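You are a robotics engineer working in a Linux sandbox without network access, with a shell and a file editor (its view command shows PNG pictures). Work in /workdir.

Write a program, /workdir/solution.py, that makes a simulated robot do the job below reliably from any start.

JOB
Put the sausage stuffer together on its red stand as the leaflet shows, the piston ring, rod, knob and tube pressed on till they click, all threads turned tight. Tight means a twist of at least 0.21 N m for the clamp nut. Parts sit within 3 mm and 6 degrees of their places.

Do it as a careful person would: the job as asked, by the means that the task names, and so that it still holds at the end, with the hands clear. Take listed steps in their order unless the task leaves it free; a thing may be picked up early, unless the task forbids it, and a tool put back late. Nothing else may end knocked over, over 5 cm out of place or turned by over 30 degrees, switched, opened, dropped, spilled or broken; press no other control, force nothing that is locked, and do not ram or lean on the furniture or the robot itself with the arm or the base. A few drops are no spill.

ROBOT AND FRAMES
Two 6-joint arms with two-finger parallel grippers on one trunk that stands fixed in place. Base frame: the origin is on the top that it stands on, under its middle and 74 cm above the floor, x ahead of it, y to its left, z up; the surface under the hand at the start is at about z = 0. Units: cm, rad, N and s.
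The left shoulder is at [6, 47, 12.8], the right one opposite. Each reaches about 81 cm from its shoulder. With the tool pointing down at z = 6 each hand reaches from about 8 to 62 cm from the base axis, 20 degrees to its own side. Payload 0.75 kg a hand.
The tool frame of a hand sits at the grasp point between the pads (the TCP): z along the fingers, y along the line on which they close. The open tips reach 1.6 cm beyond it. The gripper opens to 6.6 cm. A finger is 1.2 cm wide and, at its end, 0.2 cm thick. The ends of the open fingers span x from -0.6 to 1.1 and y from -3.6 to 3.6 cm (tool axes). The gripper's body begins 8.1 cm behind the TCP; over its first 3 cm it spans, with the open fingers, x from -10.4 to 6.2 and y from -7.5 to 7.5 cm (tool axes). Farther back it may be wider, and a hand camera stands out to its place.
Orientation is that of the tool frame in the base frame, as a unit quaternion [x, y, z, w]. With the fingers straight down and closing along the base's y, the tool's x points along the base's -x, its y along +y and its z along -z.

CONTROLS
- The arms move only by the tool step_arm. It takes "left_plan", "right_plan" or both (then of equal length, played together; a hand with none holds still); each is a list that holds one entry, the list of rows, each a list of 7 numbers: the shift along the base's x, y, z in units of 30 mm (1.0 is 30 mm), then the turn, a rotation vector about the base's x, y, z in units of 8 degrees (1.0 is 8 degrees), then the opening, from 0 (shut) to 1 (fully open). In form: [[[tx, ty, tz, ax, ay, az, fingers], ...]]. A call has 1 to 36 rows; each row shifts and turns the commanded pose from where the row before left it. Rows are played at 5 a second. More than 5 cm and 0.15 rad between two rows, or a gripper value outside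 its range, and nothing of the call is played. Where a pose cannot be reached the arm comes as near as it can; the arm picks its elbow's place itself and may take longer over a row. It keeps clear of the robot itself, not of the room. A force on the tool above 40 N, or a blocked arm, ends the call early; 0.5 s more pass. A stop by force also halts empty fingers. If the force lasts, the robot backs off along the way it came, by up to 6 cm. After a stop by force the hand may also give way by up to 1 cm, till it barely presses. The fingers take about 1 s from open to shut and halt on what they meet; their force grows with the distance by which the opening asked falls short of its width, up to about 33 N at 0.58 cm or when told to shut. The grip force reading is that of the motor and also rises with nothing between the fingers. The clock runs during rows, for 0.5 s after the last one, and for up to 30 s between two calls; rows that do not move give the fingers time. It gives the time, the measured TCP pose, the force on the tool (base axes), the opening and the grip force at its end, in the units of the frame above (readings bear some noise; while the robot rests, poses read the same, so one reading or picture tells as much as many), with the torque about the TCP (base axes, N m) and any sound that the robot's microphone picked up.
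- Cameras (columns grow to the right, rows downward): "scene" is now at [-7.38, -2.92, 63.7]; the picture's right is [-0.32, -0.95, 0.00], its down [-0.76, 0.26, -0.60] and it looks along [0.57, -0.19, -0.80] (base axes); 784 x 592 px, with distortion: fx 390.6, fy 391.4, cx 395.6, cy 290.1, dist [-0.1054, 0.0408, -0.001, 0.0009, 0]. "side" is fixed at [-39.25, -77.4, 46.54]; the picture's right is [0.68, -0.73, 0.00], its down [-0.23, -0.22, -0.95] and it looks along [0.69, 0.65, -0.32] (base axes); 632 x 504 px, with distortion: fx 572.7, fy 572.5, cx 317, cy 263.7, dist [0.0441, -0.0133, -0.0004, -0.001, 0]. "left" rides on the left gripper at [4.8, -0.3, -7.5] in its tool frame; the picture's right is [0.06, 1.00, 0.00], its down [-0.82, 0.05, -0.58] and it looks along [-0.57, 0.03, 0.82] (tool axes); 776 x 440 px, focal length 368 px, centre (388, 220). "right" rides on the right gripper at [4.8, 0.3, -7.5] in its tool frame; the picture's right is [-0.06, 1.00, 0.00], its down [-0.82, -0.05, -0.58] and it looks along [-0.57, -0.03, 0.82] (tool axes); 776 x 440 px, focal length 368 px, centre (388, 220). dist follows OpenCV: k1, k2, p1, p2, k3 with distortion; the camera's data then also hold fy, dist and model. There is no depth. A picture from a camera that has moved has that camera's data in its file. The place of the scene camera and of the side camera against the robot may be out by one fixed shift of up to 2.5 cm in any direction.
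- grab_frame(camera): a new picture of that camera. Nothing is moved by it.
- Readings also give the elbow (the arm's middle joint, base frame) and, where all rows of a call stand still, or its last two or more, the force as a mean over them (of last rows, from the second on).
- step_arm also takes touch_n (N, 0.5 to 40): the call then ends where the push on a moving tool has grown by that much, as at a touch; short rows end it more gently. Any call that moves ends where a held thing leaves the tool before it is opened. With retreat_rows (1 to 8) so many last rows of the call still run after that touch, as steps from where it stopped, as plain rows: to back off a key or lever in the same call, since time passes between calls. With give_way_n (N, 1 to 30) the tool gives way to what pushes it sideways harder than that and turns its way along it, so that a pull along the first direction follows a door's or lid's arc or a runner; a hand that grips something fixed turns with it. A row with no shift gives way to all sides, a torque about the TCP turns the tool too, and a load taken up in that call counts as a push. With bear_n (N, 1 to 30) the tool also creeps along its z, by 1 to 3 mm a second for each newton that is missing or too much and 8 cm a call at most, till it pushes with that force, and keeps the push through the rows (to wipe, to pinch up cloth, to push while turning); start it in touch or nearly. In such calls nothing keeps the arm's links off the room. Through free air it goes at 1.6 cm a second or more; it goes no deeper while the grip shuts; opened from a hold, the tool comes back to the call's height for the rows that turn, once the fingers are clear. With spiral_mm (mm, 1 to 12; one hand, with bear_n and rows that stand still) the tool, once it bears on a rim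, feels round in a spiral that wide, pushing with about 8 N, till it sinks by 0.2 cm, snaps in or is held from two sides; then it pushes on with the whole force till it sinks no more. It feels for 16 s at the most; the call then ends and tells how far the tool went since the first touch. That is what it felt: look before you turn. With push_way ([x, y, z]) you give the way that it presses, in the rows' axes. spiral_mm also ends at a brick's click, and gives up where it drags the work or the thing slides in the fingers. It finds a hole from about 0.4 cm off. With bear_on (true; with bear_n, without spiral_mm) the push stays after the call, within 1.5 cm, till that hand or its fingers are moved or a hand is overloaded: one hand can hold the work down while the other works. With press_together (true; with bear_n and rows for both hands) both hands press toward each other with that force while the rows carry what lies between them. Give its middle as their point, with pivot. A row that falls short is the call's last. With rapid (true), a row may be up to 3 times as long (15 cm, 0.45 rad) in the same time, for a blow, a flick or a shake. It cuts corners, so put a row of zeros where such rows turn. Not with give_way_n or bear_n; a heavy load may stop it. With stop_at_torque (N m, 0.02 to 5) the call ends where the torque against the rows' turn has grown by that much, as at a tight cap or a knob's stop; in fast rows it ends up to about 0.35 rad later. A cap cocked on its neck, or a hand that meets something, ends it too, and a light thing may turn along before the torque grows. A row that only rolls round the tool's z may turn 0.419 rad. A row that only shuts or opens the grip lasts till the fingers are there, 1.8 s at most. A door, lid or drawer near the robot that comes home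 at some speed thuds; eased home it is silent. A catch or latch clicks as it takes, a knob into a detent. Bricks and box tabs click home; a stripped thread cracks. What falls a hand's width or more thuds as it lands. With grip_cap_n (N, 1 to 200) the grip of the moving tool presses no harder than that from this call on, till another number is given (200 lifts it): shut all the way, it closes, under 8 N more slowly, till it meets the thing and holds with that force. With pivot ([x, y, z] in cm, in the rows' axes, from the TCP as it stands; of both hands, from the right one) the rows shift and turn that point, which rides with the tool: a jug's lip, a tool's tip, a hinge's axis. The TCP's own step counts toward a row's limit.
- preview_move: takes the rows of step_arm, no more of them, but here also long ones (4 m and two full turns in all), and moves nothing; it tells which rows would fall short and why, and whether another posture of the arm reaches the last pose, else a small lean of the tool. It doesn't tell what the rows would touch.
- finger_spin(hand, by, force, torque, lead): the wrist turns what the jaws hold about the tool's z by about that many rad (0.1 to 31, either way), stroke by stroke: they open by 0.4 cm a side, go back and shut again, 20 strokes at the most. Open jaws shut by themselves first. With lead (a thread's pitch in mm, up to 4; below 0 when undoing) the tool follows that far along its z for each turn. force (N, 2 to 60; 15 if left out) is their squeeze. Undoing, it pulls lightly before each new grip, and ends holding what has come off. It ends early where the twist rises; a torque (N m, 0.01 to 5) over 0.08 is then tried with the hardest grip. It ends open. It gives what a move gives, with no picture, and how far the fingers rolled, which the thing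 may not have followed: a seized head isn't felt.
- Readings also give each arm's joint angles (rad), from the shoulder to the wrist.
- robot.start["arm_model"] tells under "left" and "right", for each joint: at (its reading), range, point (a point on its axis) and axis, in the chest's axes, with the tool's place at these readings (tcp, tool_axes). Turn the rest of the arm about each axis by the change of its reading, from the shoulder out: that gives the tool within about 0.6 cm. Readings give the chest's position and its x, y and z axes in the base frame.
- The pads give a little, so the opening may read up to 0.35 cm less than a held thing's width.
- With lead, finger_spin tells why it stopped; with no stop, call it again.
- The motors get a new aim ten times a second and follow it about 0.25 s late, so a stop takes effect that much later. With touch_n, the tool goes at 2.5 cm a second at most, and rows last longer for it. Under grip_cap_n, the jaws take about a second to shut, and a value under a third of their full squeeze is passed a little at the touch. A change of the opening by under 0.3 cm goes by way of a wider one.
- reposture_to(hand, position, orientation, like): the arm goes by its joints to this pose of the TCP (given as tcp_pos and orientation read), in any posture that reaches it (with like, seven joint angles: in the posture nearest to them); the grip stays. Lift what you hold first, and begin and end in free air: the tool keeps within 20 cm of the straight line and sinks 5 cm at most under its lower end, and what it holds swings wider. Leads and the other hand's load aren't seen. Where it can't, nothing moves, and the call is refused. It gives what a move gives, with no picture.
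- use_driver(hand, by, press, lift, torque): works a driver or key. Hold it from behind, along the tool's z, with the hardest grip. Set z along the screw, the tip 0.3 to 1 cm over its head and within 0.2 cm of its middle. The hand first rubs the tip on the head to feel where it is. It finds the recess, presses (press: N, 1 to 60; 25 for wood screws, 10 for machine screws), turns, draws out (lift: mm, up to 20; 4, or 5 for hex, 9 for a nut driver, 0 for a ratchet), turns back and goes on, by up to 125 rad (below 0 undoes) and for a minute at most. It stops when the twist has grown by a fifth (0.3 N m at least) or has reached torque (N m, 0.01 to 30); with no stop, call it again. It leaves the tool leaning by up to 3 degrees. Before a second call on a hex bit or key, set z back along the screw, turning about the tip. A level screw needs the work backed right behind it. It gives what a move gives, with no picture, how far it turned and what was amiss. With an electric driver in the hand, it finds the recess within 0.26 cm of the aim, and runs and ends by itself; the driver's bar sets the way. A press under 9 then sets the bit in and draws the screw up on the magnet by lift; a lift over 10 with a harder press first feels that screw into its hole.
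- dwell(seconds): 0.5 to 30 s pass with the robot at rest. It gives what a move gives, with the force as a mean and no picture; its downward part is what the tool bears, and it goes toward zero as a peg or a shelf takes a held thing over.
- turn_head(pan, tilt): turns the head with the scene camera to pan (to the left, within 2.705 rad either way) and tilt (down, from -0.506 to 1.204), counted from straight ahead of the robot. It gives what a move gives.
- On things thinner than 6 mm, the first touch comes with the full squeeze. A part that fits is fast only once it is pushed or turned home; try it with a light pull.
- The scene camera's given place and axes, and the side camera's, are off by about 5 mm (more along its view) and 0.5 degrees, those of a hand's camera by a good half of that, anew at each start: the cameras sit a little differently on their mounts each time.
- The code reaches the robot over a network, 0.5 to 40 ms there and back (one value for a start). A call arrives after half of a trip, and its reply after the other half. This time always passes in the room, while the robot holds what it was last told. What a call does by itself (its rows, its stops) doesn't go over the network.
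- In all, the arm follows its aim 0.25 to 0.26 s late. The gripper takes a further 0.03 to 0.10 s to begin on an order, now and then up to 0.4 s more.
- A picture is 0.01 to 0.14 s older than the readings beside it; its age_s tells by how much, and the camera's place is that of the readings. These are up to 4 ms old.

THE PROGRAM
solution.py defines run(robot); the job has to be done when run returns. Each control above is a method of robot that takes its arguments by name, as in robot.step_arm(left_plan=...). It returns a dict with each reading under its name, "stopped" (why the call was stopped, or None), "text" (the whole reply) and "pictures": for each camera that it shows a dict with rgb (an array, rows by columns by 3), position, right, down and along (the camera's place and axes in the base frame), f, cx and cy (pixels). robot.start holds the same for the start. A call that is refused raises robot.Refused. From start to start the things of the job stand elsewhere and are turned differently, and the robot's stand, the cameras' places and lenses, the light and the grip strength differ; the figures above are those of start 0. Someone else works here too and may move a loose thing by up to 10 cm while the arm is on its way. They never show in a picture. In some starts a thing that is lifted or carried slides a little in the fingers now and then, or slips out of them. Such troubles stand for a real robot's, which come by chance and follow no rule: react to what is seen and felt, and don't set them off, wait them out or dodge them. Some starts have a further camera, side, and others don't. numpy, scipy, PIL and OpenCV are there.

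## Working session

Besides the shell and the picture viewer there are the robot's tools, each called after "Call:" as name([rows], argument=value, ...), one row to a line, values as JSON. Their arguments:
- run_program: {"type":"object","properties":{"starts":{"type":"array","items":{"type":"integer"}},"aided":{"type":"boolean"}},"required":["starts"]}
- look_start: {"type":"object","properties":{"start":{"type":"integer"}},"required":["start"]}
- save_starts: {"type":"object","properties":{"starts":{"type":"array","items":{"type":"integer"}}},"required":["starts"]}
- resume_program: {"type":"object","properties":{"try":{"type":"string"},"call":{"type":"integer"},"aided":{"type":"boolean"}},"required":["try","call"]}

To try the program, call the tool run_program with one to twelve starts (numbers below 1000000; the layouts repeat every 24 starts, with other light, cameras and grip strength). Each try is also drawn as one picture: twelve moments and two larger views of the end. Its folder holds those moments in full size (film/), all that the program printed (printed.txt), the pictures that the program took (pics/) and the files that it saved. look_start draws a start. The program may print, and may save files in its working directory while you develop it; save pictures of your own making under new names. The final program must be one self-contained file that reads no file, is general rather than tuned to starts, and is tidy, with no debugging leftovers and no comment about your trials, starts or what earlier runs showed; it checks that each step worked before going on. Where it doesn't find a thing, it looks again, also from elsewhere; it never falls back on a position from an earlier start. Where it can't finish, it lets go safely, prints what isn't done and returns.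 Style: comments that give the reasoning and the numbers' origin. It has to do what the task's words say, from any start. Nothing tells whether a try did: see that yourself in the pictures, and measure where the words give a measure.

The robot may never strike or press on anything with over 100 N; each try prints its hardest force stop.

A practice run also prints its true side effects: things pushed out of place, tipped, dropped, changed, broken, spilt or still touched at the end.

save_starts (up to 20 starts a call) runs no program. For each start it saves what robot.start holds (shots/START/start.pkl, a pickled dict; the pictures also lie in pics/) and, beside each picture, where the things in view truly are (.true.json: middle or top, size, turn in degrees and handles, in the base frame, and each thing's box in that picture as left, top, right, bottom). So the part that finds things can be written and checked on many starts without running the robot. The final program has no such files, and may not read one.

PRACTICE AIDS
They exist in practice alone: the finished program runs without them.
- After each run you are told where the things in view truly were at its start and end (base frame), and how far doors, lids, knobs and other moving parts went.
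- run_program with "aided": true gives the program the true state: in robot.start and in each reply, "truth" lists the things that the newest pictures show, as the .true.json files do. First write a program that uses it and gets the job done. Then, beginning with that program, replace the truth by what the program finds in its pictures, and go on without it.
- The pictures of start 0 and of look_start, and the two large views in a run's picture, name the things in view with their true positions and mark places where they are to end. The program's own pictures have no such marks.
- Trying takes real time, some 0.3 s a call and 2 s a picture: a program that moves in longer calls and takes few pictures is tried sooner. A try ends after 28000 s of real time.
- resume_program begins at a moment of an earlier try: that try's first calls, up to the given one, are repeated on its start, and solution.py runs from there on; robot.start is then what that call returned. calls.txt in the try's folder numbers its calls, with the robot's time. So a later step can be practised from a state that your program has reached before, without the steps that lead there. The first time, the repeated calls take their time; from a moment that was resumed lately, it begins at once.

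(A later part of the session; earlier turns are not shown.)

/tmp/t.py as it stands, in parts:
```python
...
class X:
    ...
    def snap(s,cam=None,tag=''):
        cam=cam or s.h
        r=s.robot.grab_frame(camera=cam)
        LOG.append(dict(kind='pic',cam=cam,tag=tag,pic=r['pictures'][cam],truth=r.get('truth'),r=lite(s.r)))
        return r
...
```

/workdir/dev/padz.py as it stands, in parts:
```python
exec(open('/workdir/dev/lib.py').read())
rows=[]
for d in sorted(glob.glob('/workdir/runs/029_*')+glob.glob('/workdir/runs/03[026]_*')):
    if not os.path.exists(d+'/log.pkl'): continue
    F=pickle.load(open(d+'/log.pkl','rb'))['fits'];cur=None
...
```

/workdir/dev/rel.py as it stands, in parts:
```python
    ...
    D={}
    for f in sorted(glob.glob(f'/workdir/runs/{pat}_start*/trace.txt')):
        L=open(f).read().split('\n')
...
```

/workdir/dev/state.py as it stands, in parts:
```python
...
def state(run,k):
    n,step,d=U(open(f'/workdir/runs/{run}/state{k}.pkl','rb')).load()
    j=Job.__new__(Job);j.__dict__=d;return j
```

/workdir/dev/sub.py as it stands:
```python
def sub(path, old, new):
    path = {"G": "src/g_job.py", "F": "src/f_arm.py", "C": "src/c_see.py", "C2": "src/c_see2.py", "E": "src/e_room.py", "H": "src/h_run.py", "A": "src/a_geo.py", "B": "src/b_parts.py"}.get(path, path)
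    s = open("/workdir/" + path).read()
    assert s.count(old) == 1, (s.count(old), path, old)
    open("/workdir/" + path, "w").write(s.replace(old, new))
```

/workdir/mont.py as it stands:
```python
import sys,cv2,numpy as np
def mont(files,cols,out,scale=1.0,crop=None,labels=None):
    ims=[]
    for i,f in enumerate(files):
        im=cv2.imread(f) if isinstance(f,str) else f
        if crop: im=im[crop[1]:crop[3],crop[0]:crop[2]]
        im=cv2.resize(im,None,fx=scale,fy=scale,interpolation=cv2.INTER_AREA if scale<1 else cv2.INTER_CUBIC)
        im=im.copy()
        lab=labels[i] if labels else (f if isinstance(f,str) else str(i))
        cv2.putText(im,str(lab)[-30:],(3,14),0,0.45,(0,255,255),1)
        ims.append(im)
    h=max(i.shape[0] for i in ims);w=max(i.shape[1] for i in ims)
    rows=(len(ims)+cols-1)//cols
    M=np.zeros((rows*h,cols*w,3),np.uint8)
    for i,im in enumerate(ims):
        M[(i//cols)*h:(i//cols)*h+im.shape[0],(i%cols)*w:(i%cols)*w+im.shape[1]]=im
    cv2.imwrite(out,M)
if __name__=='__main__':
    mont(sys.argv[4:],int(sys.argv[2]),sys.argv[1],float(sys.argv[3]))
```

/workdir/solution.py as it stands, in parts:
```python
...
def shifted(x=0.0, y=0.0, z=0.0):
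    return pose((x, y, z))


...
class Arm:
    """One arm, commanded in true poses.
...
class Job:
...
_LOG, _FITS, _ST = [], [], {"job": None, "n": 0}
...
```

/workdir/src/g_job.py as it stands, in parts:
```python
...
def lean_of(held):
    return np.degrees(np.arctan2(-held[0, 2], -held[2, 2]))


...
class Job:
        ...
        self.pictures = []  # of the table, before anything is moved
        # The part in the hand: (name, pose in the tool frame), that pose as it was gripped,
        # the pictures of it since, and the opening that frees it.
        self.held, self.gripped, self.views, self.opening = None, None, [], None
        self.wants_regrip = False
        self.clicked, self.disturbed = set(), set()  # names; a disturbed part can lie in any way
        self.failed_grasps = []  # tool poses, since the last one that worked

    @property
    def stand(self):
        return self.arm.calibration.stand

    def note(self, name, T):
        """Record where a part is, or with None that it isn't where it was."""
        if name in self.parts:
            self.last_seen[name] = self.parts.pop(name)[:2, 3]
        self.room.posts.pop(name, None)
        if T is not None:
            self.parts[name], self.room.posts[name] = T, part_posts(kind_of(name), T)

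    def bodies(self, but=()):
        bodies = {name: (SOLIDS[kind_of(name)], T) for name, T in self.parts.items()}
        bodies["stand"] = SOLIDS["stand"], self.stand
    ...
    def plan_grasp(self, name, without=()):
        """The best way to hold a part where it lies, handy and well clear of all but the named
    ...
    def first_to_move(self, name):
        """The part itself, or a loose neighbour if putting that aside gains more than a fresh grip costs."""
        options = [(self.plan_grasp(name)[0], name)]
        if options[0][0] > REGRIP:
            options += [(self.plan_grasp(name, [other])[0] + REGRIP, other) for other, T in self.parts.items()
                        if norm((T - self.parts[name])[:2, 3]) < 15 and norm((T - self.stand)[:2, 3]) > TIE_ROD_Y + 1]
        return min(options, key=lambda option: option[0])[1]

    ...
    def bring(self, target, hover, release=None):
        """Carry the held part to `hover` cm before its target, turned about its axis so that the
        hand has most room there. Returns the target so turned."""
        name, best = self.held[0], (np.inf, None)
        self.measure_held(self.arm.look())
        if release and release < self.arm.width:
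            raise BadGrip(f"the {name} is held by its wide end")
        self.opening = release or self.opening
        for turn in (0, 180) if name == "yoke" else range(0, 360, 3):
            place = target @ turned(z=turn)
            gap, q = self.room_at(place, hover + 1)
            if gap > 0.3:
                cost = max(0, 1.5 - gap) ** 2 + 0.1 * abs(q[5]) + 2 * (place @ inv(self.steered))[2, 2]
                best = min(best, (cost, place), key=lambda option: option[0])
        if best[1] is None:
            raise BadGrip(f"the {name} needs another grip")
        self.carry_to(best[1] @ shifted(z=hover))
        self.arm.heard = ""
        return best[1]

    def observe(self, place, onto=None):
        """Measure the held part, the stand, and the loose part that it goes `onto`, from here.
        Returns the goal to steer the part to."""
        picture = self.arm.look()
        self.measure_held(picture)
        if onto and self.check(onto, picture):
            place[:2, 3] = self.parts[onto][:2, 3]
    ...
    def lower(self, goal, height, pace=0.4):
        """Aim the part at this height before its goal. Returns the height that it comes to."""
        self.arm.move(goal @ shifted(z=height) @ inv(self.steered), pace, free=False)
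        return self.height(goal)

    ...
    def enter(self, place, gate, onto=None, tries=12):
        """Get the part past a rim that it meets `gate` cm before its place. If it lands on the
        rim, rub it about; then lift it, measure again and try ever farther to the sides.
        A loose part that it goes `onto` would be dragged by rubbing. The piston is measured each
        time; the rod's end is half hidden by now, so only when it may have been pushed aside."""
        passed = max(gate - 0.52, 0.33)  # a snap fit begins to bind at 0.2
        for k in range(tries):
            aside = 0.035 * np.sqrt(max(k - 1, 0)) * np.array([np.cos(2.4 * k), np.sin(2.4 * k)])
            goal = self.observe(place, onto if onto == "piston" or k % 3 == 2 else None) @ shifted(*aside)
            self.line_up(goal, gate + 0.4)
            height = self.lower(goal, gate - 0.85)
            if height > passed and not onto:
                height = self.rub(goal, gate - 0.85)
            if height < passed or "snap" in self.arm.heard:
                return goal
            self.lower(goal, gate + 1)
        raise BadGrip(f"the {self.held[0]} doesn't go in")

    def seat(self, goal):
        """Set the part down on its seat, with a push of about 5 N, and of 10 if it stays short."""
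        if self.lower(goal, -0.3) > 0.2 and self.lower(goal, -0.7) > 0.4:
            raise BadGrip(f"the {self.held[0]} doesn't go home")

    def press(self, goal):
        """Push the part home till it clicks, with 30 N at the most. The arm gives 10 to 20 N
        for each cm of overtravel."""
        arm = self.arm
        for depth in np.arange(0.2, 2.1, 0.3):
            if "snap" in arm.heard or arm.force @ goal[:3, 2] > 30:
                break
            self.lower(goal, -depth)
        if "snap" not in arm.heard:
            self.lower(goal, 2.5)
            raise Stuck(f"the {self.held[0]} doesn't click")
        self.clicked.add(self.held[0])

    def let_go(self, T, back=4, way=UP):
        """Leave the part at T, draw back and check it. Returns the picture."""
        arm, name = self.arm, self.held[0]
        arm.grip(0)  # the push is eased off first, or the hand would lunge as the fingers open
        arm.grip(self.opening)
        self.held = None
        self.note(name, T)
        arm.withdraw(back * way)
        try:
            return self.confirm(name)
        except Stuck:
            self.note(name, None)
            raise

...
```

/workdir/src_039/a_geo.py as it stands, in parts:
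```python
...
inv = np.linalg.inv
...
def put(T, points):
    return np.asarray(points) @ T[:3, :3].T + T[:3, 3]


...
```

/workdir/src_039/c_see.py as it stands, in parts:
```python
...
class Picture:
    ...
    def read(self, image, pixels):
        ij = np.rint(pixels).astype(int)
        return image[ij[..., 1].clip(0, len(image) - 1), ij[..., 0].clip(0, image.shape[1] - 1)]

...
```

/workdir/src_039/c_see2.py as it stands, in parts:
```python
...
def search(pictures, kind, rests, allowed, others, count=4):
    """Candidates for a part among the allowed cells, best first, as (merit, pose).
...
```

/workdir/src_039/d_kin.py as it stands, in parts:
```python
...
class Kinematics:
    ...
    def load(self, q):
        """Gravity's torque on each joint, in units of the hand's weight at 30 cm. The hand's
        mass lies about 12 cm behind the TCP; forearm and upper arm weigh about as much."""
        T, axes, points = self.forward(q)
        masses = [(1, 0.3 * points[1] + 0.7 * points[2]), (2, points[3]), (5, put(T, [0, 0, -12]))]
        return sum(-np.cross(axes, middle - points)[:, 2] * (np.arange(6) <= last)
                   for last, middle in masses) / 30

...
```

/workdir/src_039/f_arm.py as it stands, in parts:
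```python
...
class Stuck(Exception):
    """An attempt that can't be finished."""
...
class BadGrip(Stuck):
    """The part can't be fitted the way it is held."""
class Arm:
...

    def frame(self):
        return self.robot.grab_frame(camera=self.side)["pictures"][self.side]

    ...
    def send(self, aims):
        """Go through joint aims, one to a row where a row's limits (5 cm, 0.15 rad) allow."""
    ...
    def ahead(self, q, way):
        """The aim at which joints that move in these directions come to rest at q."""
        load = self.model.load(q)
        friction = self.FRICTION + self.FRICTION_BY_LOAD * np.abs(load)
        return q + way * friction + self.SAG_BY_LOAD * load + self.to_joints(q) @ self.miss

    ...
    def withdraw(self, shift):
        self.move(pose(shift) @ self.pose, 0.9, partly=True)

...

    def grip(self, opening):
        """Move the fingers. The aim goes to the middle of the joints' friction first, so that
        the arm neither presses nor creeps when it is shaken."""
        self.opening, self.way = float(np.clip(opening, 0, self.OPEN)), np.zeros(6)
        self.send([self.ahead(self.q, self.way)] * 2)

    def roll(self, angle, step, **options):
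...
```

```bash
cd /workdir; grep -c "heard: snap" runs/042_start262/trace.txt; cat > dev/ring_depth.py <<'E'
exec(open('/workdir/dev/lib.py').read())
import glob,re,gc
out=[]
for d in sorted(glob.glob('/workdir/runs/029_start*')+glob.glob('/workdir/runs/03[06]_start*')+glob.glob('/workdir/runs/042_start*')+glob.glob('/workdir/runs/02[5-7]_start*')):
    try: L=pickle.load(open(d+'/log.pkl','rb'))
    except Exception as e: continue
    log={e['n']:e for e in L['log']}
    F=[f for f in L['fits'] if f['name']=='ring' and f['who']=='firm' and f['n']]
    T=open(d+'/trace.txt').read()
    if not F or '= step 5 ' not in T: continue
    f=F[-1]; tool=f['camera']@inv(f['mount']); h=inv(f['T'])@tool
    tips=put(h,np.array([[0.85,0,1.6],[-0.165,0,1.6]]))[:,2]
    seg=T[T.index('= step 4 '):T.index('= step 5 ')]; seg=seg[seg.rindex('> enter'):]
    m=re.search(r'F\[.*?, .*?, (.*?)\].*heard: snap.*\n\s+lower to (.*?): (.*?) ',seg)
    out.append((round(tips.mean(),2),d[-12:],tips.round(2),m.groups() if m else None, 'ring doesn\'t click' in T))
    del L,log; gc.collect()
out.sort(key=lambda o:o[0])
for o in out[:16]+out[-6:]: print(*o)
a=np.array([o[0] for o in out]); print(len(a),a.mean(),a.std())
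E
python3 dev/ring_depth.py
```

```text
4Traceback (most recent call last):
  File "/workdir/dev/ring_depth.py", line 13, in <module>
    seg=T[T.index('= step 4 '):T.index('= step 5 ')]; seg=seg[seg.rindex('> enter'):]
                                                              ~~~~~~~~~~^^^^^^^^^^^
ValueError: substring not found
```

```bash
cd /workdir; sed -i "s/seg=seg\[seg.rindex('> enter'):\]/seg=seg[max(seg.rfind('> enter'),0):]/" dev/ring_depth.py; python3 dev/ring_depth.py; grep -n "heard" runs/042_start262/trace.txt | cut -c1-150; grep -n "^= step" runs/042_start262/trace.txt | cut -c1-60 | tr '\n' ';'
```

```text
-0.05 042_start262 [-0.05 -0.05] ('11.1', '-0.09', '0.12') True
-0.04 027_start136 [ 0.07 -0.15] ('37.1', '-1.70', '0.09') False
-0.03 027_start143 [-0.03 -0.03] ('8.4', '-0.09', '0.25') False
-0.03 036_start166 [-0.03 -0.03] ('9.4', '-0.09', '0.05') False
-0.01 029_start148 [-0.01 -0.02] ('11.6', '-0.09', '0.19') False
0.01 029_start155 [0.01 0.01] ('10.9', '-0.09', '0.09') False
0.01 042_start222 [0.02 0.01] ('7.3', '-0.09', '0.10') False
0.03 029_start153 [0.03 0.03] ('11.6', '-0.09', '0.16') False
0.03 030_start159 [0.04 0.03] ('7.1', '-0.09', '-0.01') False
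0.03 042_start218 [0.03 0.02] ('12.0', '-0.09', '0.06') False
0.04 025_start117 [0.04 0.05] ('8.0', '-0.09', '0.05') False
0.05 029_start146 [0.05 0.05] ('17.3', '-0.09', '0.07') False
0.06 025_start110 [0.07 0.06] ('12.1', '-0.09', '0.13') False
0.06 025_start113 [0.06 0.06] ('8.0', '-0.09', '0.16') False
0.06 025_start119 [0.06 0.05] ('11.1', '-0.20', '0.11') False
0.06 042_start219 [0.06 0.06] ('13.1', '-0.09', '0.05') False
0.3 025_start115 [0.3 0.3] None False
0.3 030_start158 [0.3 0.3] ('8.0', '-0.20', '-0.05') False
0.3 036_start130 [0.3 0.3] ('9.7', '-0.09', '-0.02') False
0.32 025_start102 [0.32 0.31] ('15.7', '-0.20', '0.07') False
0.34 029_start150 [0.34 0.34] ('8.5', '-0.09', '0.08') False
0.63 026_start126 [0.61 0.66] ('19.0', '-0.80', '-0.10') False
74 0.16864864864864865 0.11237394528650728
161:  #98 t152.5 step r3  p[31.06, -15.95, 7.54] F[1.2, 1.1, 11.1] Mz0.01 q6 -0.061 w5.0 g33.3 heard: snap
165:  #99 t153.4 step r2  p[31.05, -15.95, 7.55] F[3.9, 3.1, 2.4] Mz0.05 q6 -0.061 w5.0 g32.7 heard: pop
207:  #119 t181.8 step r1  p[31.14, -15.74, 17.3] F[7.1, 8.9, 0.4] Mz0.05 q6 -0.009 w1.06 g33.1 heard: snap
713:  #426 t612.2 step r2  p[31.02, -15.85, 23.65] F[4.6, 5.4, 19.7] Mz0.0 q6 -0.021 w4.19 g33.5 heard: snap
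757:  #451 t652.2 step r2  p[17.73, -16.42, 3.74] F[-7.4, 6.9, -2.6] Mz-0.3 q6 2.047 w1.42 g33.1 heard: snap
11:= step 1 ('calibrate',) done at call 21 cpu8;30:= step 2 ('survey',) done at call 29 cpu14;62:= step 3 ('mount', 'seal') done at call 47 cpu18;93:= step 4 ('mount', 'piston') done at call 64 cpu21;172:= step 5 ('mount', 'ring') done at call 102 cpu28;215:= step 6 ('mount', 'rod') done at call 123 cpu31;262:= step 7 ('mount', 'barrel') done at call 145 cpu35;320:= step 8 ('mount', 'yoke') done at call 173 cpu38;369:= step 9 ('mount', 'bush') done at call 198 cpu41;401:= step 10 ('mount', 'nut 1') done at call 215 cpu45;474:= step 11 ('run_down', 'nut 1') done at call 269 cpu46;513:= step 12 ('mount', 'nut 2') done at call 291 cpu50;588:= step 13 ('run_down', 'nut 2') done at call 347 cpu51;625:= step 14 ('tighten', 'nut 2') done at call 372 cpu52;654:= step 15 ('tighten', 'nut 1') done at call 391 cpu53;680:= step 16 ('tighten', 'nut 2') done at call 407 cpu54;721:= step 17 ('mount', 'knob') done at call 430 cpu57;765:= step 18 ('mount', 'tube') done at call 455 cpu61;767:= step 19 ('leave',) done at call 456 cpu61;
```

```bash
cd /workdir; python3 - <<'E'
exec(open('/workdir/dev/sub.py').read())
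sub("F", '''    def grip(self, opening):
        """Move the fingers. The aim goes to the middle of the joints' friction first, so that
        the arm neither presses nor creeps when it is shaken."""
        self.opening, self.way = float(np.clip(opening, 0, self.OPEN)), np.zeros(6)
        self.send([self.ahead(self.q, self.way)] * 2)
''', '''    def relax(self):
        """Aim at the middle of the joints' friction, so that the arm neither presses nor creeps."""
        self.way = np.zeros(6)
        self.send([self.ahead(self.q, self.way)] * 2)

    def grip(self, opening):
        self.opening = float(np.clip(opening, 0, self.OPEN))
        self.relax()
''')
sub("F", '''    def frame(self):
''', '''    @property
    def snapped(self):
        """Whether a snap fit has been heard to take, and not to pop off since."""
        return self.heard.rfind("snap") > self.heard.rfind("pop")

    def frame(self):
''')
sub("G", '''            if height < passed or "snap" in self.arm.heard:''', '''            if height < passed or self.arm.snapped:''')
sub("G", '''        """Set the part down on its seat, with a push of about 5 N, and of 10 if it stays short."""
        if self.lower(goal, -0.3) > 0.2 and self.lower(goal, -0.7) > 0.4:
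            raise BadGrip(f"the {self.held[0]} doesn't go home")
''', '''        """Set the part down on its seat, with a push of about 5 N, and of 10 if it stays short.
        The push is eased off again, or the hand would lunge as the fingers open."""
        if self.lower(goal, -0.3) > 0.2 and self.lower(goal, -0.7) > 0.4:
            raise BadGrip(f"the {self.held[0]} doesn't go home")
        self.arm.relax()
''')
sub("G", '''        for each cm of overtravel."""
        arm = self.arm
        for depth in np.arange(0.2, 2.1, 0.3):
            if "snap" in arm.heard or arm.force @ goal[:3, 2] > 30:
                break
            self.lower(goal, -depth)
        if "snap" not in arm.heard:
''', '''        for each cm of overtravel. The click has to hold when the push is eased off."""
        arm = self.arm
        for depth in np.arange(0.2, 2.1, 0.3):
            if arm.snapped or arm.force @ goal[:3, 2] > 30:
                break
            self.lower(goal, -depth)
        arm.relax()
        if not arm.snapped:
''')
sub("G", '''        arm.grip(0)  # the push is eased off first, or the hand would lunge as the fingers open
        arm.grip(self.opening)
        self.held = None
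        self.note(name, T)
        arm.withdraw(back * way)
''', '''        arm.heard = ""
        arm.grip(self.opening)
        self.held = None
        self.note(name, T)
        arm.withdraw(back * way)
        if "pop" in arm.heard:
            self.clicked.discard(name)
            raise Stuck(f"the {name} has popped off")
''')
E
./build.sh; cat > /tmp/t.py <<'E'
exec(open('/workdir/dev/state.py').read())
for run in '042_start262','042_start216','042_start222':
  for k,name in (5,'ring'),(6,'rod'),(17,'knob'),(18,'tube'):
    j=state(run,k); r=j.plan_grasp(name); print(run,name,r[0], (round(lean_of(r[2])),r[3]) if len(r)>1 else '', j.first_to_move(name))
E
python3 /tmp/t.py; sed -n 1,94p src/e_room.py | grep -n "add_stand" -A14 | head -40
```

```text
built
042_start262 ring 7.118643301761464 (0, (0.8, 5.17, 6.6)) ring
042_start262 rod 0.004816289204049138 (0, (9.5, 1.2, 3.6)) rod
042_start262 knob 0.003612870572254615 (0, (2.15, 4.35, 6.0)) knob
042_start262 tube 0.6019528619780221 (-55, (5, 1.7, 3.2)) tube
042_start216 ring 8.604240207238751 (0, (0.8, 5.17, 6.6)) ring
042_start216 rod 0.01972511216185596 (0, (9.5, 1.2, 3.6)) rod
042_start216 knob 0.0021635587620171376 (0, (2.15, 4.35, 6.0)) knob
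042_start216 tube 0.5049360149434055 (-55, (5, 1.7, 3.2)) tube
042_start222 ring 8.198779626768781 (0, (0.8, 5.17, 6.6)) ring
042_start222 rod 0.012568291898768536 (0, (9.5, 1.2, 3.6)) rod
042_start222 knob 0.006761796140045108 (0, (2.15, 4.35, 6.0)) knob
042_start222 tube 0.4916570361037855 (-55, (5, 1.7, 3.2)) tube
62:    def add_stand(self, T):
63-        posts = [(0, 0, 3.6, 6.4), (-4.2, 0, 1.55, 4.55), (-5.6, 0, 1.1, 4.1)]
64-        posts += [(x, y, 1.9, 0.9) for x in span(3.4, 3.4) for y in span(6, 3)]
65-        ties = [(0, y, 0.4, TIE_ROD_TOP) for y in (-TIE_ROD_Y, TIE_ROD_Y)]
66-        for name, local in ("stand", posts), ("tie rods", ties):
67-            self.posts[name] = [(*put(T, [x, y, 0])[:2], r, top) for x, y, r, top in local]
68-
69-    def gap(self, points, without=()):
70-        """The least distance from the points to anything but the table and the named things."""
71-        posts = np.array([p for name, group in self.posts.items() if name not in without for p in group])
72-        low, high = points.min(0) - 5, points.max(0) + 5
73-        posts = posts[(posts[:, 3] > low[2]) & ((posts[:, :2] + posts[:, 2:3] > low[:2])
74-                                                & (posts[:, :2] - posts[:, 2:3] < high[:2])).all(1)]
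75-        x, y, z = points.T[:, :, None]
76-        to_posts = np.maximum(np.hypot(x - posts[:, 0], y - posts[:, 1]) - posts[:, 2], z - posts[:, 3])
```

```bash
cd /workdir; cat build.sh; ./build.sh runs/042_start262/state4.pkl; cat >> solution.py <<'E'
_LAST = 7
# force the deep grip that was seen, for the first pick of the ring only
_sl = Job.sight_loose
def _sl2(self, name, guess):
    T = _sl(self, name, guess)
    if name == "ring" and not _ST.get("once"):
        _ST["once"] = 1; T = shifted(z=-0.03) @ T
    return T
Job.sight_loose = _sl2
E
```

```text
#!/bin/bash
# ./build.sh [final | runs/NNN_startS/stateK.pkl]
cd /workdir
if [ "$1" = final ]; then cat src/*.py > solution.py; else cat src/*.py dev/wrap.py > solution.py; fi
if [ -f "$1" ]; then echo "_RESUME = '$(base64 -w0 $1)'" >> solution.py; fi
python -c "import runpy;runpy.run_path('solution.py')" && echo built
built
```

Call:
resume_program(try="042_start262", call=64)

```text
start 262: the program ran to its end; ended at 290 s after 131 calls; force stops 0; side effects: none; picture: runs/043_start262/film.png
truly, at the start (base frame, cm): base seal middle [23.5, -40.6, 2.0], turned 93.0 degrees; stuffer barrel middle [21.1, -8.2, 6.3], turned -101.0 degrees; piston middle [20.3, -18.8, 1.7], turned -36.0 degrees; yoke bar middle [19.4, -29.5, 0.6], turned 5.0 degrees; guide bush middle [36.6, -3.2, 1.0], turned -156.0 degrees; piston ring middle [32.8, -40.1, 2.1], turned 93.0 degrees; push rod middle [40.2, -39.6, 8.3], turned 93.0 degrees; clamp nut middle [32.9, 10.4, 0.8], turned 32.0 degrees; clamp nut middle [43.5, -4.0, 0.8], turned 125.0 degrees; palm knob middle [22.9, 2.7, 1.7], turned 50.0 degrees; stuffing tube middle [34.5, -26.0, 1.2], turned -70.0 degrees; walnut base middle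 [27.4, 46.7, 5.7], turned -90.0 degrees; candle cup middle [40.4, 39.2, 1.6], turned 90.0 degrees; parts rest middle [31.3, -40.1, 1.9], turned 3.0 degrees; leaflet middle [57.3, 46.7, 13.3], turned -90.0 degrees; candle middle [31.9, 72.0, 4.4], turned 90.0 degrees
truly, at the end (base frame, cm): base seal middle [30.9, -15.7, 4.9], turned 130.0 degrees; stuffer barrel middle [30.8, -15.8, 11.4], turned -96.0 degrees; piston middle [30.8, -15.8, 6.8], turned -45.0 degrees; yoke bar middle [19.4, -29.5, 0.6], turned 5.0 degrees; guide bush middle [36.6, -3.2, 1.0], turned -156.0 degrees; piston ring middle [30.8, -15.8, 6.4], turned -123.0 degrees; push rod middle [30.8, -15.8, 14.4], turned 131.0 degrees; clamp nut middle [32.9, 10.4, 0.8], turned 32.0 degrees; clamp nut middle [43.5, -4.0, 0.8], turned 125.0 degrees; palm knob middle [22.9, 2.7, 1.7], turned 50.0 degrees; stuffing tube middle [34.5, -26.0, 1.2], turned -70.0 degrees; leaflet middle [57.3, -15.8, 13.3], turned -90.0 degrees; walnut base middle [27.4, 46.7, 5.7], turned -90.0 degrees; parts rest middle [31.3, -40.1, 1.9], turned 3.0 degrees; candle cup middle [40.4, 39.2, 1.6], turned 90.0 degrees; leaflet middle [57.3, 46.7, 13.3], turned -90.0 degrees
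mount ring: the ring doesn't click
mount ring: the ring doesn't click
Traceback (most recent call last):
SystemError: stopped on purpose
```

```bash
cd /workdir; sed -n '1,/= step 5/p' runs/043_start262/trace.txt | grep -v "fit \(loose\|sight\|check\)\|settled\|search" | sed 's/  */ /g' | cut -c1-140 | grep -v "r4 .*F\[[-0-9., ]*, [345]\.[0-9]\]"
```

```text
> pick ['ring', 2.5] cpu0
 #65 t107.5 step r16 p[32.74, -39.78, 6.41] F[-0.3, 1.6, 4.2] Mz0.0 q6 -0.567 w6.57 g0.1 
 fit confirm ring share 0.77 moved mm[-0.39 -0.44 -2.63] deg[0.01 0.01 0. ] at[ 2.01 -24.34 1.5 ] axis[-0.02 0.01]
 #67 t108.7 step r2 p[32.84, -40.02, 4.2] F[0.3, -0.7, 3.1] Mz-0.01 q6 -0.559 w6.57 g0.0 
 #69 t111.0 step r2 p[32.86, -39.87, 3.36] F[0.4, 1.7, 4.4] Mz0.05 q6 -0.56 w6.57 g0.0 
 #70 t112.4 step r2 p[32.83, -39.9, 3.31] F[-2.0, -0.7, 0.0] Mz-0.01 q6 -0.562 w5.0 g33.0 
 #71 t113.5 step r3 p[33.06, -39.75, 5.95] F[0.4, -0.4, -6.5] Mz0.0 q6 -0.564 w5.0 g32.7 
> bring [4, 5.6] cpu2
 fit firm ring share 0.71 moved mm[0.44 0.66 2.12] deg[ 0.04 -0.04 -0.02] at[ 2.22 -24.14 4.48] axis[-0.28 -0.2 ]
 #73 t121.9 step r27 p[31.08, -16.05, 17.41] F[1.0, 0.6, 3.8] Mz0.02 q6 -0.065 w5.0 g32.4 
 #74 t122.6 step r1 p[30.98, -16.01, 17.28] F[0.0, -0.2, 4.2] Mz-0.03 q6 -0.075 w5.0 g32.2 
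 #76 t125.7 step r6 p[30.89, -15.87, 11.4] F[1.1, 0.5, 4.4] Mz0.01 q6 -0.065 w5.0 g32.6 
> enter [0.76, 'piston'] cpu4
 fit firm ring share 0.73 moved mm[0.36 0.75 2.1 ] deg[ 0.1 -0.06 -0.02] at[-0.07 0.02 9.87] axis[-0.02 -0.05]
 #78 t127.4 step r2 p[30.89, -15.89, 8.58] F[1.0, 2.4, 4.4] Mz-0.03 q6 -0.066 w5.0 g32.6 
 #83 t134.0 step r4 p[31.04, -15.96, 7.53] F[2.6, 3.9, 11.7] Mz-0.03 q6 -0.07 w5.0 g32.7 
 lower to -0.09: 0.09 aside(base) [ 0.12 -0.29 0. ]
> press [] cpu5
 #84 t134.7 step r1 p[31.04, -15.95, 7.52] F[-0.3, 1.1, 12.8] Mz0.0 q6 -0.068 w5.0 g32.5 
 lower to -0.20: 0.09 aside(base) [ 0.02 -0.19 0. ]
 #85 t135.7 step r2 p[31.05, -15.95, 7.52] F[-1.9, 1.2, 18.1] Mz-0.02 q6 -0.068 w5.0 g32.0 
 lower to -0.50: 0.08 aside(base) [ 0.17 -0.1 0. ]
 #86 t136.8 step r3 p[31.06, -15.95, 7.51] F[-1.5, -0.8, 21.0] Mz0.01 q6 -0.068 w5.0 g32.5 heard: snap
 lower to -0.80: 0.09 aside(base) [ 0.32 -0.04 -0. ]
 #87 t137.7 step r2 p[31.06, -15.94, 7.53] F[0.4, 2.0, -0.9] Mz0.01 q6 -0.068 w5.0 g32.6 heard: pop
 #88 t139.6 step r7 p[31.13, -15.89, 10.24] F[-0.1, 0.7, -6.4] Mz0.0 q6 -0.068 w5.0 g33.1 
 lower to 2.50: 2.82 aside(base) [ 1.24 0.54 -0. ]
mount ring: the ring doesn't click
> bring [4, 5.6] cpu5
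 fit firm ring share 0.72 moved mm[0.35 0.74 2.08] deg[ 0.06 -0.03 -0.02] at[0.19 0.01 8.72] axis[-0.53 -0.31]
 #90 t143.3 step r9 p[31.03, -15.88, 17.38] F[0.9, 0.8, 4.9] Mz0.01 q6 -0.066 w5.0 g32.8 
 #91 t144.1 step r1 p[30.94, -15.86, 17.49] F[4.7, 7.5, -1.5] Mz-0.06 q6 -0.072 w5.0 g32.9 
 #92 t145.8 step r6 p[30.97, -15.91, 11.55] F[1.0, 1.8, 4.5] Mz0.03 q6 -0.072 w5.0 g32.6 
> enter [0.76, 'piston'] cpu6
 fit firm ring share 0.71 moved mm[0.39 0.77 2.03] deg[ 0.04 -0.02 -0.02] at[ 0.01 -0.04 10.02] axis[0.3 0.16]
 #94 t147.6 step r2 p[31.15, -15.99, 8.64] F[1.5, 1.2, 4.5] Mz0.05 q6 -0.072 w5.0 g32.2 
 #96 t150.2 step r4 p[31.12, -15.9, 7.56] F[0.2, 0.5, 7.1] Mz-0.02 q6 -0.07 w5.0 g32.4 heard: snap
 lower to -0.09: 0.09 aside(base) [ 0.26 -0.21 0. ]
> press [] cpu7
 #97 t151.1 step r2 p[31.13, -15.9, 7.55] F[0.9, 1.4, -3.1] Mz-0.02 q6 -0.072 w5.0 g32.0 heard: pop
 #98 t153.1 step r7 p[31.18, -15.72, 10.25] F[0.1, 0.3, -5.7] Mz0.04 q6 -0.066 w5.0 g32.4 
 lower to 2.50: 2.79 aside(base) [ 1.07 1.57 -0. ]
mount ring: the ring doesn't click
> lay_down [] cpu7
 #99 t162.4 step r36 p[11.55, -18.47, 5.5] F[1.1, 0.6, 4.8] Mz0.03 q6 -2.384 w4.99 g32.7 
 fit firm ring share 0.82 moved mm[-0.6 -0.57 2.06] deg[-0.04 0.08 -0.02] at[-19.28 -2.31 4.01] axis[0.04 0.43]
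 #101 t164.9 step r7 p[11.28, -18.37, 1.52] F[1.3, 1.1, 5.0] Mz0.13 q6 -2.361 w4.99 g33.1 
 #102 t165.8 step r2 p[11.27, -18.36, 1.52] F[1.0, -5.0, -3.4] Mz0.02 q6 -2.361 w5.6 g0.0 
 #103 t167.2 step r4 p[11.23, -18.16, 5.0] F[-0.1, -0.2, -7.6] Mz-0.02 q6 -2.361 w5.6 g0.1 
> pick ['ring', 2.5] cpu10
 #104 t173.2 step r23 p[11.41, -18.2, 4.69] F[-0.6, 0.7, 5.5] Mz0.04 q6 -0.014 w6.59 g0.1 
 fit confirm ring share 0.83 moved mm[-1.11 0.03 -3.68] deg[-0.05 -0.09 -0.02] at[-19.66 -2.21 -0.34] axis[-0.09 0.05]
 #106 t174.3 step r2 p[11.39, -18.14, 2.49] F[1.0, 1.5, 5.0] Mz-0.04 q6 -0.009 w6.59 g0.0 
 #107 t175.3 step r2 p[11.32, -18.11, 1.49] F[-1.0, 1.8, 4.8] Mz0.06 q6 -0.009 w6.59 g0.2 
 #108 t176.7 step r2 p[11.39, -18.14, 1.51] F[0.2, -5.8, 0.9] Mz0.01 q6 -0.007 w5.0 g32.6 
 #109 t177.8 step r3 p[11.35, -17.91, 4.06] F[0.7, 0.1, -7.5] Mz0.0 q6 -0.005 w5.0 g32.8 
> bring [4, 5.6] cpu11
 fit firm ring share 0.72 moved mm[-0.09 0.89 1.12] deg[-0.03 -0.03 -0.05] at[-19.71 -1.95 2.53] axis[-0.15 -0.16]
 #111 t183.5 step r19 p[30.91, -15.77, 17.4] F[1.0, 1.8, 4.9] Mz-0.02 q6 -0.065 w5.0 g33.0 
 #112 t184.2 step r1 p[31.03, -15.9, 17.57] F[7.8, 9.7, 2.6] Mz-0.03 q6 -0.066 w5.0 g33.0 
 #113 t186.2 step r7 p[31.06, -16.06, 11.48] F[1.3, 1.7, 3.9] Mz0.0 q6 -0.07 w5.0 g33.1 
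> enter [0.76, 'piston'] cpu12
 fit firm ring share 0.72 moved mm[0.28 0.85 1.12] deg[-0.06 -0.04 -0.04] at[ 0.12 -0.15 9.92] axis[-0.24 -0.05]
 #115 t187.8 step r2 p[31.24, -15.9, 8.62] F[0.9, 2.3, 4.6] Mz0.1 q6 -0.073 w5.0 g32.8 
 #116 t189.0 step r3 p[31.23, -15.89, 7.55] F[2.7, 1.0, 12.4] Mz0.03 q6 -0.072 w5.0 g33.2 heard: snap
 lower to -0.09: 0.03 aside(base) [-0.02 -0.47 0. ]
> press [] cpu13
 #117 t189.9 step r2 p[31.24, -15.88, 7.55] F[3.0, 2.2, 0.4] Mz-0.01 q6 -0.072 w5.0 g33.4 
> let_go [] cpu13
 #118 t191.7 step r2 p[31.16, -15.81, 7.59] F[2.5, 4.8, 0.9] Mz0.01 q6 -0.072 w5.6 g0.0 
 #119 t193.2 step r5 p[31.19, -15.78, 11.91] F[-0.2, -0.1, -5.4] Mz0.01 q6 -0.072 w5.6 g0.0 
= step 5 ('mount', 'ring') done at call 120 cpu13
```

```bash
cd /workdir; ./build.sh runs/042_start262/state4.pkl; cat >> solution.py <<'E'
_LAST = 7
_sl = Job.sight_loose
def _sl2(self, name, guess):
    T = _sl(self, name, guess)
    if name == "ring" and not _ST.get("once"):
        _ST["once"] = 1; T = shifted(z=-0.03) @ T
    return T
Job.sight_loose = _sl2
_pr, _rx, _gr = Job.press, Arm.relax, Arm.grip
def _pr2(self, goal):
    if _ST.get("late") is None:
        Arm.relax = lambda s: None
        try: _pr(self, goal); _ST["late"] = True
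        finally: Arm.relax = _rx
    else: _pr(self, goal)
def _gr2(self, opening):
    if _ST.get("late"): _ST["late"] = False; self.relax()
    _gr(self, opening)
Job.press, Arm.grip = _pr2, _gr2
E
```

```text
built
```

Call:
resume_program(try="042_start262", call=64)

```text
start 262: the program ran to its end; ended at 247 s after 92 calls; force stops 0; side effects: none; picture: runs/044_start262/film.png
truly, at the start (base frame, cm): base seal middle [23.5, -40.6, 2.0], turned 93.0 degrees; stuffer barrel middle [21.1, -8.2, 6.3], turned -101.0 degrees; piston middle [20.3, -18.8, 1.7], turned -36.0 degrees; yoke bar middle [19.4, -29.5, 0.6], turned 5.0 degrees; guide bush middle [36.6, -3.2, 1.0], turned -156.0 degrees; piston ring middle [32.8, -40.1, 2.1], turned 93.0 degrees; push rod middle [40.2, -39.6, 8.3], turned 93.0 degrees; clamp nut middle [32.9, 10.4, 0.8], turned 32.0 degrees; clamp nut middle [43.5, -4.0, 0.8], turned 125.0 degrees; palm knob middle [22.9, 2.7, 1.7], turned 50.0 degrees; stuffing tube middle [34.5, -26.0, 1.2], turned -70.0 degrees; walnut base middle [27.4, 46.7, 5.7], turned -90.0 degrees; candle cup middle [40.4, 39.2, 1.6], turned 90.0 degrees; parts rest middle [31.3, -40.1, 1.9], turned 3.0 degrees; leaflet middle [57.3, 46.7, 13.3], turned -90.0 degrees; candle middle [31.9, 72.0, 4.4], turned 90.0 degrees
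truly, at the end (base frame, cm): stuffer barrel middle [31.0, -15.8, 11.4], turned -100.0 degrees; piston middle [31.0, -15.8, 6.8], turned -42.0 degrees; yoke bar middle [19.4, -29.5, 0.6], turned 5.0 degrees; guide bush middle [36.6, -3.2, 1.0], turned -156.0 degrees; piston ring middle [31.0, -15.8, 6.4], turned 103.0 degrees; push rod middle [31.0, -15.8, 14.4], turned 136.0 degrees; clamp nut middle [32.9, 10.4, 0.8], turned 32.0 degrees; clamp nut middle [43.5, -4.0, 0.8], turned 125.0 degrees; palm knob middle [22.9, 2.7, 1.7], turned 50.0 degrees; stuffing tube middle [34.5, -26.0, 1.2], turned -70.0 degrees; leaflet middle [57.3, -15.8, 13.3], turned -90.0 degrees; walnut base middle [27.4, 46.7, 5.7], turned -90.0 degrees; parts rest middle [31.2, -40.1, 1.9], turned 3.0 degrees; candle cup middle [40.4, 39.2, 1.6], turned 90.0 degrees; leaflet middle [57.3, 46.7, 13.3], turned -90.0 degrees; candle middle [31.9, 72.0, 4.4], turned 90.0 degrees
mount ring: the ring has popped off
Traceback (most recent call last):
SystemError: stopped on purpose
```

```bash
cd /workdir; sed -n '1,/= step 5/p' runs/044_start262/trace.txt | grep -v "fit \(loose\|sight\|check\)\|settled\|search" | sed 's/  */ /g' | cut -c1-140 | grep -v "r4 .*F\[[-0-9., ]*, [345]\.[0-9]\]" | tail -48
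```

```text
 #75 t123.2 step r6 p[30.97, -15.9, 11.39] F[1.7, 1.2, 3.7] Mz0.03 q6 -0.07 w5.0 g33.4 
> enter [0.76, 'piston'] cpu3
 fit firm ring share 0.73 moved mm[0.23 0.63 1.95] deg[ 0. -0.13 -0.04] at[-0.01 -0.04 9.93] axis[0.14 0.15]
 #77 t124.9 step r2 p[30.93, -15.88, 8.54] F[1.7, 0.4, 3.4] Mz0.01 q6 -0.059 w5.0 g33.0 
 #78 t126.2 step r4 p[31.06, -15.84, 8.48] F[-0.9, 0.4, 2.6] Mz0.01 q6 -0.072 w5.0 g32.9 
 #81 t130.1 step r4 p[31.06, -15.91, 7.57] F[1.8, 3.7, 12.6] Mz-0.03 q6 -0.068 w5.0 g32.8 
 lower to -0.09: 0.17 aside(base) [ 0.23 0.02 -0. ]
> press [] cpu4
 #82 t130.9 step r1 p[31.06, -15.9, 7.55] F[2.8, 2.9, 15.3] Mz-0.1 q6 -0.065 w5.0 g32.7 
 lower to -0.20: 0.16 aside(base) [ 0.3 0.1 -0. ]
 #83 t131.8 step r2 p[31.06, -15.9, 7.55] F[1.0, 1.7, 18.0] Mz-0.09 q6 -0.065 w5.0 g33.0 
 lower to -0.50: 0.16 aside(base) [ 0.29 0.33 -0. ]
 #84 t132.9 step r3 p[31.07, -15.9, 7.54] F[-1.5, -2.4, 20.2] Mz0.02 q6 -0.066 w5.0 g32.8 
 lower to -0.80: 0.15 aside(base) [ 0.34 0.31 -0. ]
 #85 t134.2 step r4 p[31.08, -15.9, 7.54] F[-1.8, -1.3, 26.6] Mz-0.05 q6 -0.066 w5.0 g32.7 
 lower to -1.10: 0.15 aside(base) [ 0.67 0.36 -0. ]
 #86 t135.6 step r4 p[31.09, -15.89, 7.53] F[-2.6, -3.2, 31.7] Mz-0.09 q6 -0.066 w5.0 g32.7 heard: snap
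 lower to -1.40: 0.13 aside(base) [ 0.76 0.41 -0. ]
> let_go [] cpu4
 #87 t136.5 step r2 p[31.08, -15.9, 7.58] F[3.8, 4.8, 0.8] Mz-0.04 q6 -0.066 w5.0 g33.4 heard: pop
 #88 t138.2 step r2 p[31.08, -15.89, 7.59] F[-1.3, -0.4, -3.0] Mz-0.01 q6 -0.068 w5.62 g0.1 
 #89 t139.8 step r5 p[31.06, -15.82, 11.84] F[1.0, 0.5, -6.9] Mz-0.01 q6 -0.068 w5.62 g0.0 
mount ring: the ring has popped off
> pick ['ring', 2.5] cpu17
 #90 t158.3 step r5 p[31.06, -15.87, 19.75] F[-6.8, -9.1, -4.8] Mz0.01 q6 -0.065 w6.61 g0.0 
 #91 t159.1 step r1 p[31.05, -15.87, 19.77] F[-6.4, -7.9, -5.2] Mz0.01 q6 -0.065 w6.61 g0.0 
 #92 t161.6 step r10 p[30.96, -15.84, 10.72] F[1.8, 0.7, 4.4] Mz0.0 q6 -0.063 w6.61 g0.0 
 fit confirm ring share 0.82 moved mm[0.73 0.1 0.49] deg[-0.02 -0. 0. ] at[ 0.06 -0.02 6.05] axis[-0. 0.02]
 #94 t162.7 step r2 p[31.03, -15.75, 8.84] F[0.4, 1.2, 4.8] Mz0.02 q6 -0.066 w6.61 g0.1 
 #95 t163.6 step r2 p[31.05, -15.77, 7.98] F[0.2, 2.1, 8.6] Mz0.01 q6 -0.068 w6.61 g0.0 
 #96 t165.1 step r2 p[31.14, -15.85, 7.96] F[1.2, 1.2, 0.2] Mz-0.03 q6 -0.068 w5.0 g33.1 
 #97 t166.2 step r3 p[31.18, -15.69, 10.75] F[0.8, -0.2, -5.5] Mz0.0 q6 -0.066 w5.0 g32.9 
> bring [4, 5.6] cpu21
 fit firm ring share 0.72 moved mm[0.12 0.54 0.83] deg[-0.02 -0.02 -0.05] at[0.19 0.16 8.92] axis[-0.33 -0.23]
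 #99 t169.8 step r9 p[30.9, -15.87, 18.2] F[7.6, 9.1, 2.9] Mz-0.02 q6 -0.061 w5.0 g32.9 
 #100 t170.5 step r1 p[30.96, -15.8, 17.66] F[1.0, 0.7, 4.8] Mz0.01 q6 -0.065 w5.0 g33.6 
 #101 t172.2 step r6 p[30.96, -15.81, 11.59] F[1.0, 0.8, 5.0] Mz0.01 q6 -0.068 w5.0 g32.9 
> enter [0.76, 'piston'] cpu22
 fit firm ring share 0.70 moved mm[0.13 0.53 0.82] deg[-0. -0.03 -0.04] at[-0.05 0.03 9.77] axis[ 0.09 -0.13]
 #103 t173.9 step r2 p[31.12, -15.84, 8.83] F[1.8, 1.4, 4.3] Mz-0.01 q6 -0.068 w5.0 g32.5 
 #106 t177.7 step r3 p[31.21, -15.81, 7.85] F[-0.5, -0.1, 8.4] Mz-0.04 q6 -0.068 w5.0 g32.8 heard: snap
 lower to -0.09: 0.04 aside(base) [ 0.44 -0.41 0. ]
> press [] cpu23
 #107 t178.6 step r2 p[31.22, -15.81, 7.86] F[-2.8, -3.1, -1.8] Mz-0.03 q6 -0.068 w5.0 g32.7 
> let_go [] cpu23
 #108 t179.9 step r2 p[31.23, -15.83, 7.89] F[0.7, 2.3, -1.1] Mz0.08 q6 -0.066 w5.44 g0.0 
 #109 t181.4 step r5 p[31.23, -15.68, 12.24] F[-0.6, 0.3, -6.2] Mz0.01 q6 -0.066 w5.63 g0.0 
= step 5 ('mount', 'ring') done at call 110 cpu24
```

```bash
cd /workdir; ./build.sh final; wc -l solution.py; python3 -m pyflakes solution.py 2>/dev/null; awk 'length>120' solution.py | wc -l; grep -n -i "trial\|start [0-9]\|earlier run\|debug\|open(" solution.py; diff final_039.py solution.py | grep -c '^[<>]'
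```

```text
built
1924 solution.py
0
38
```

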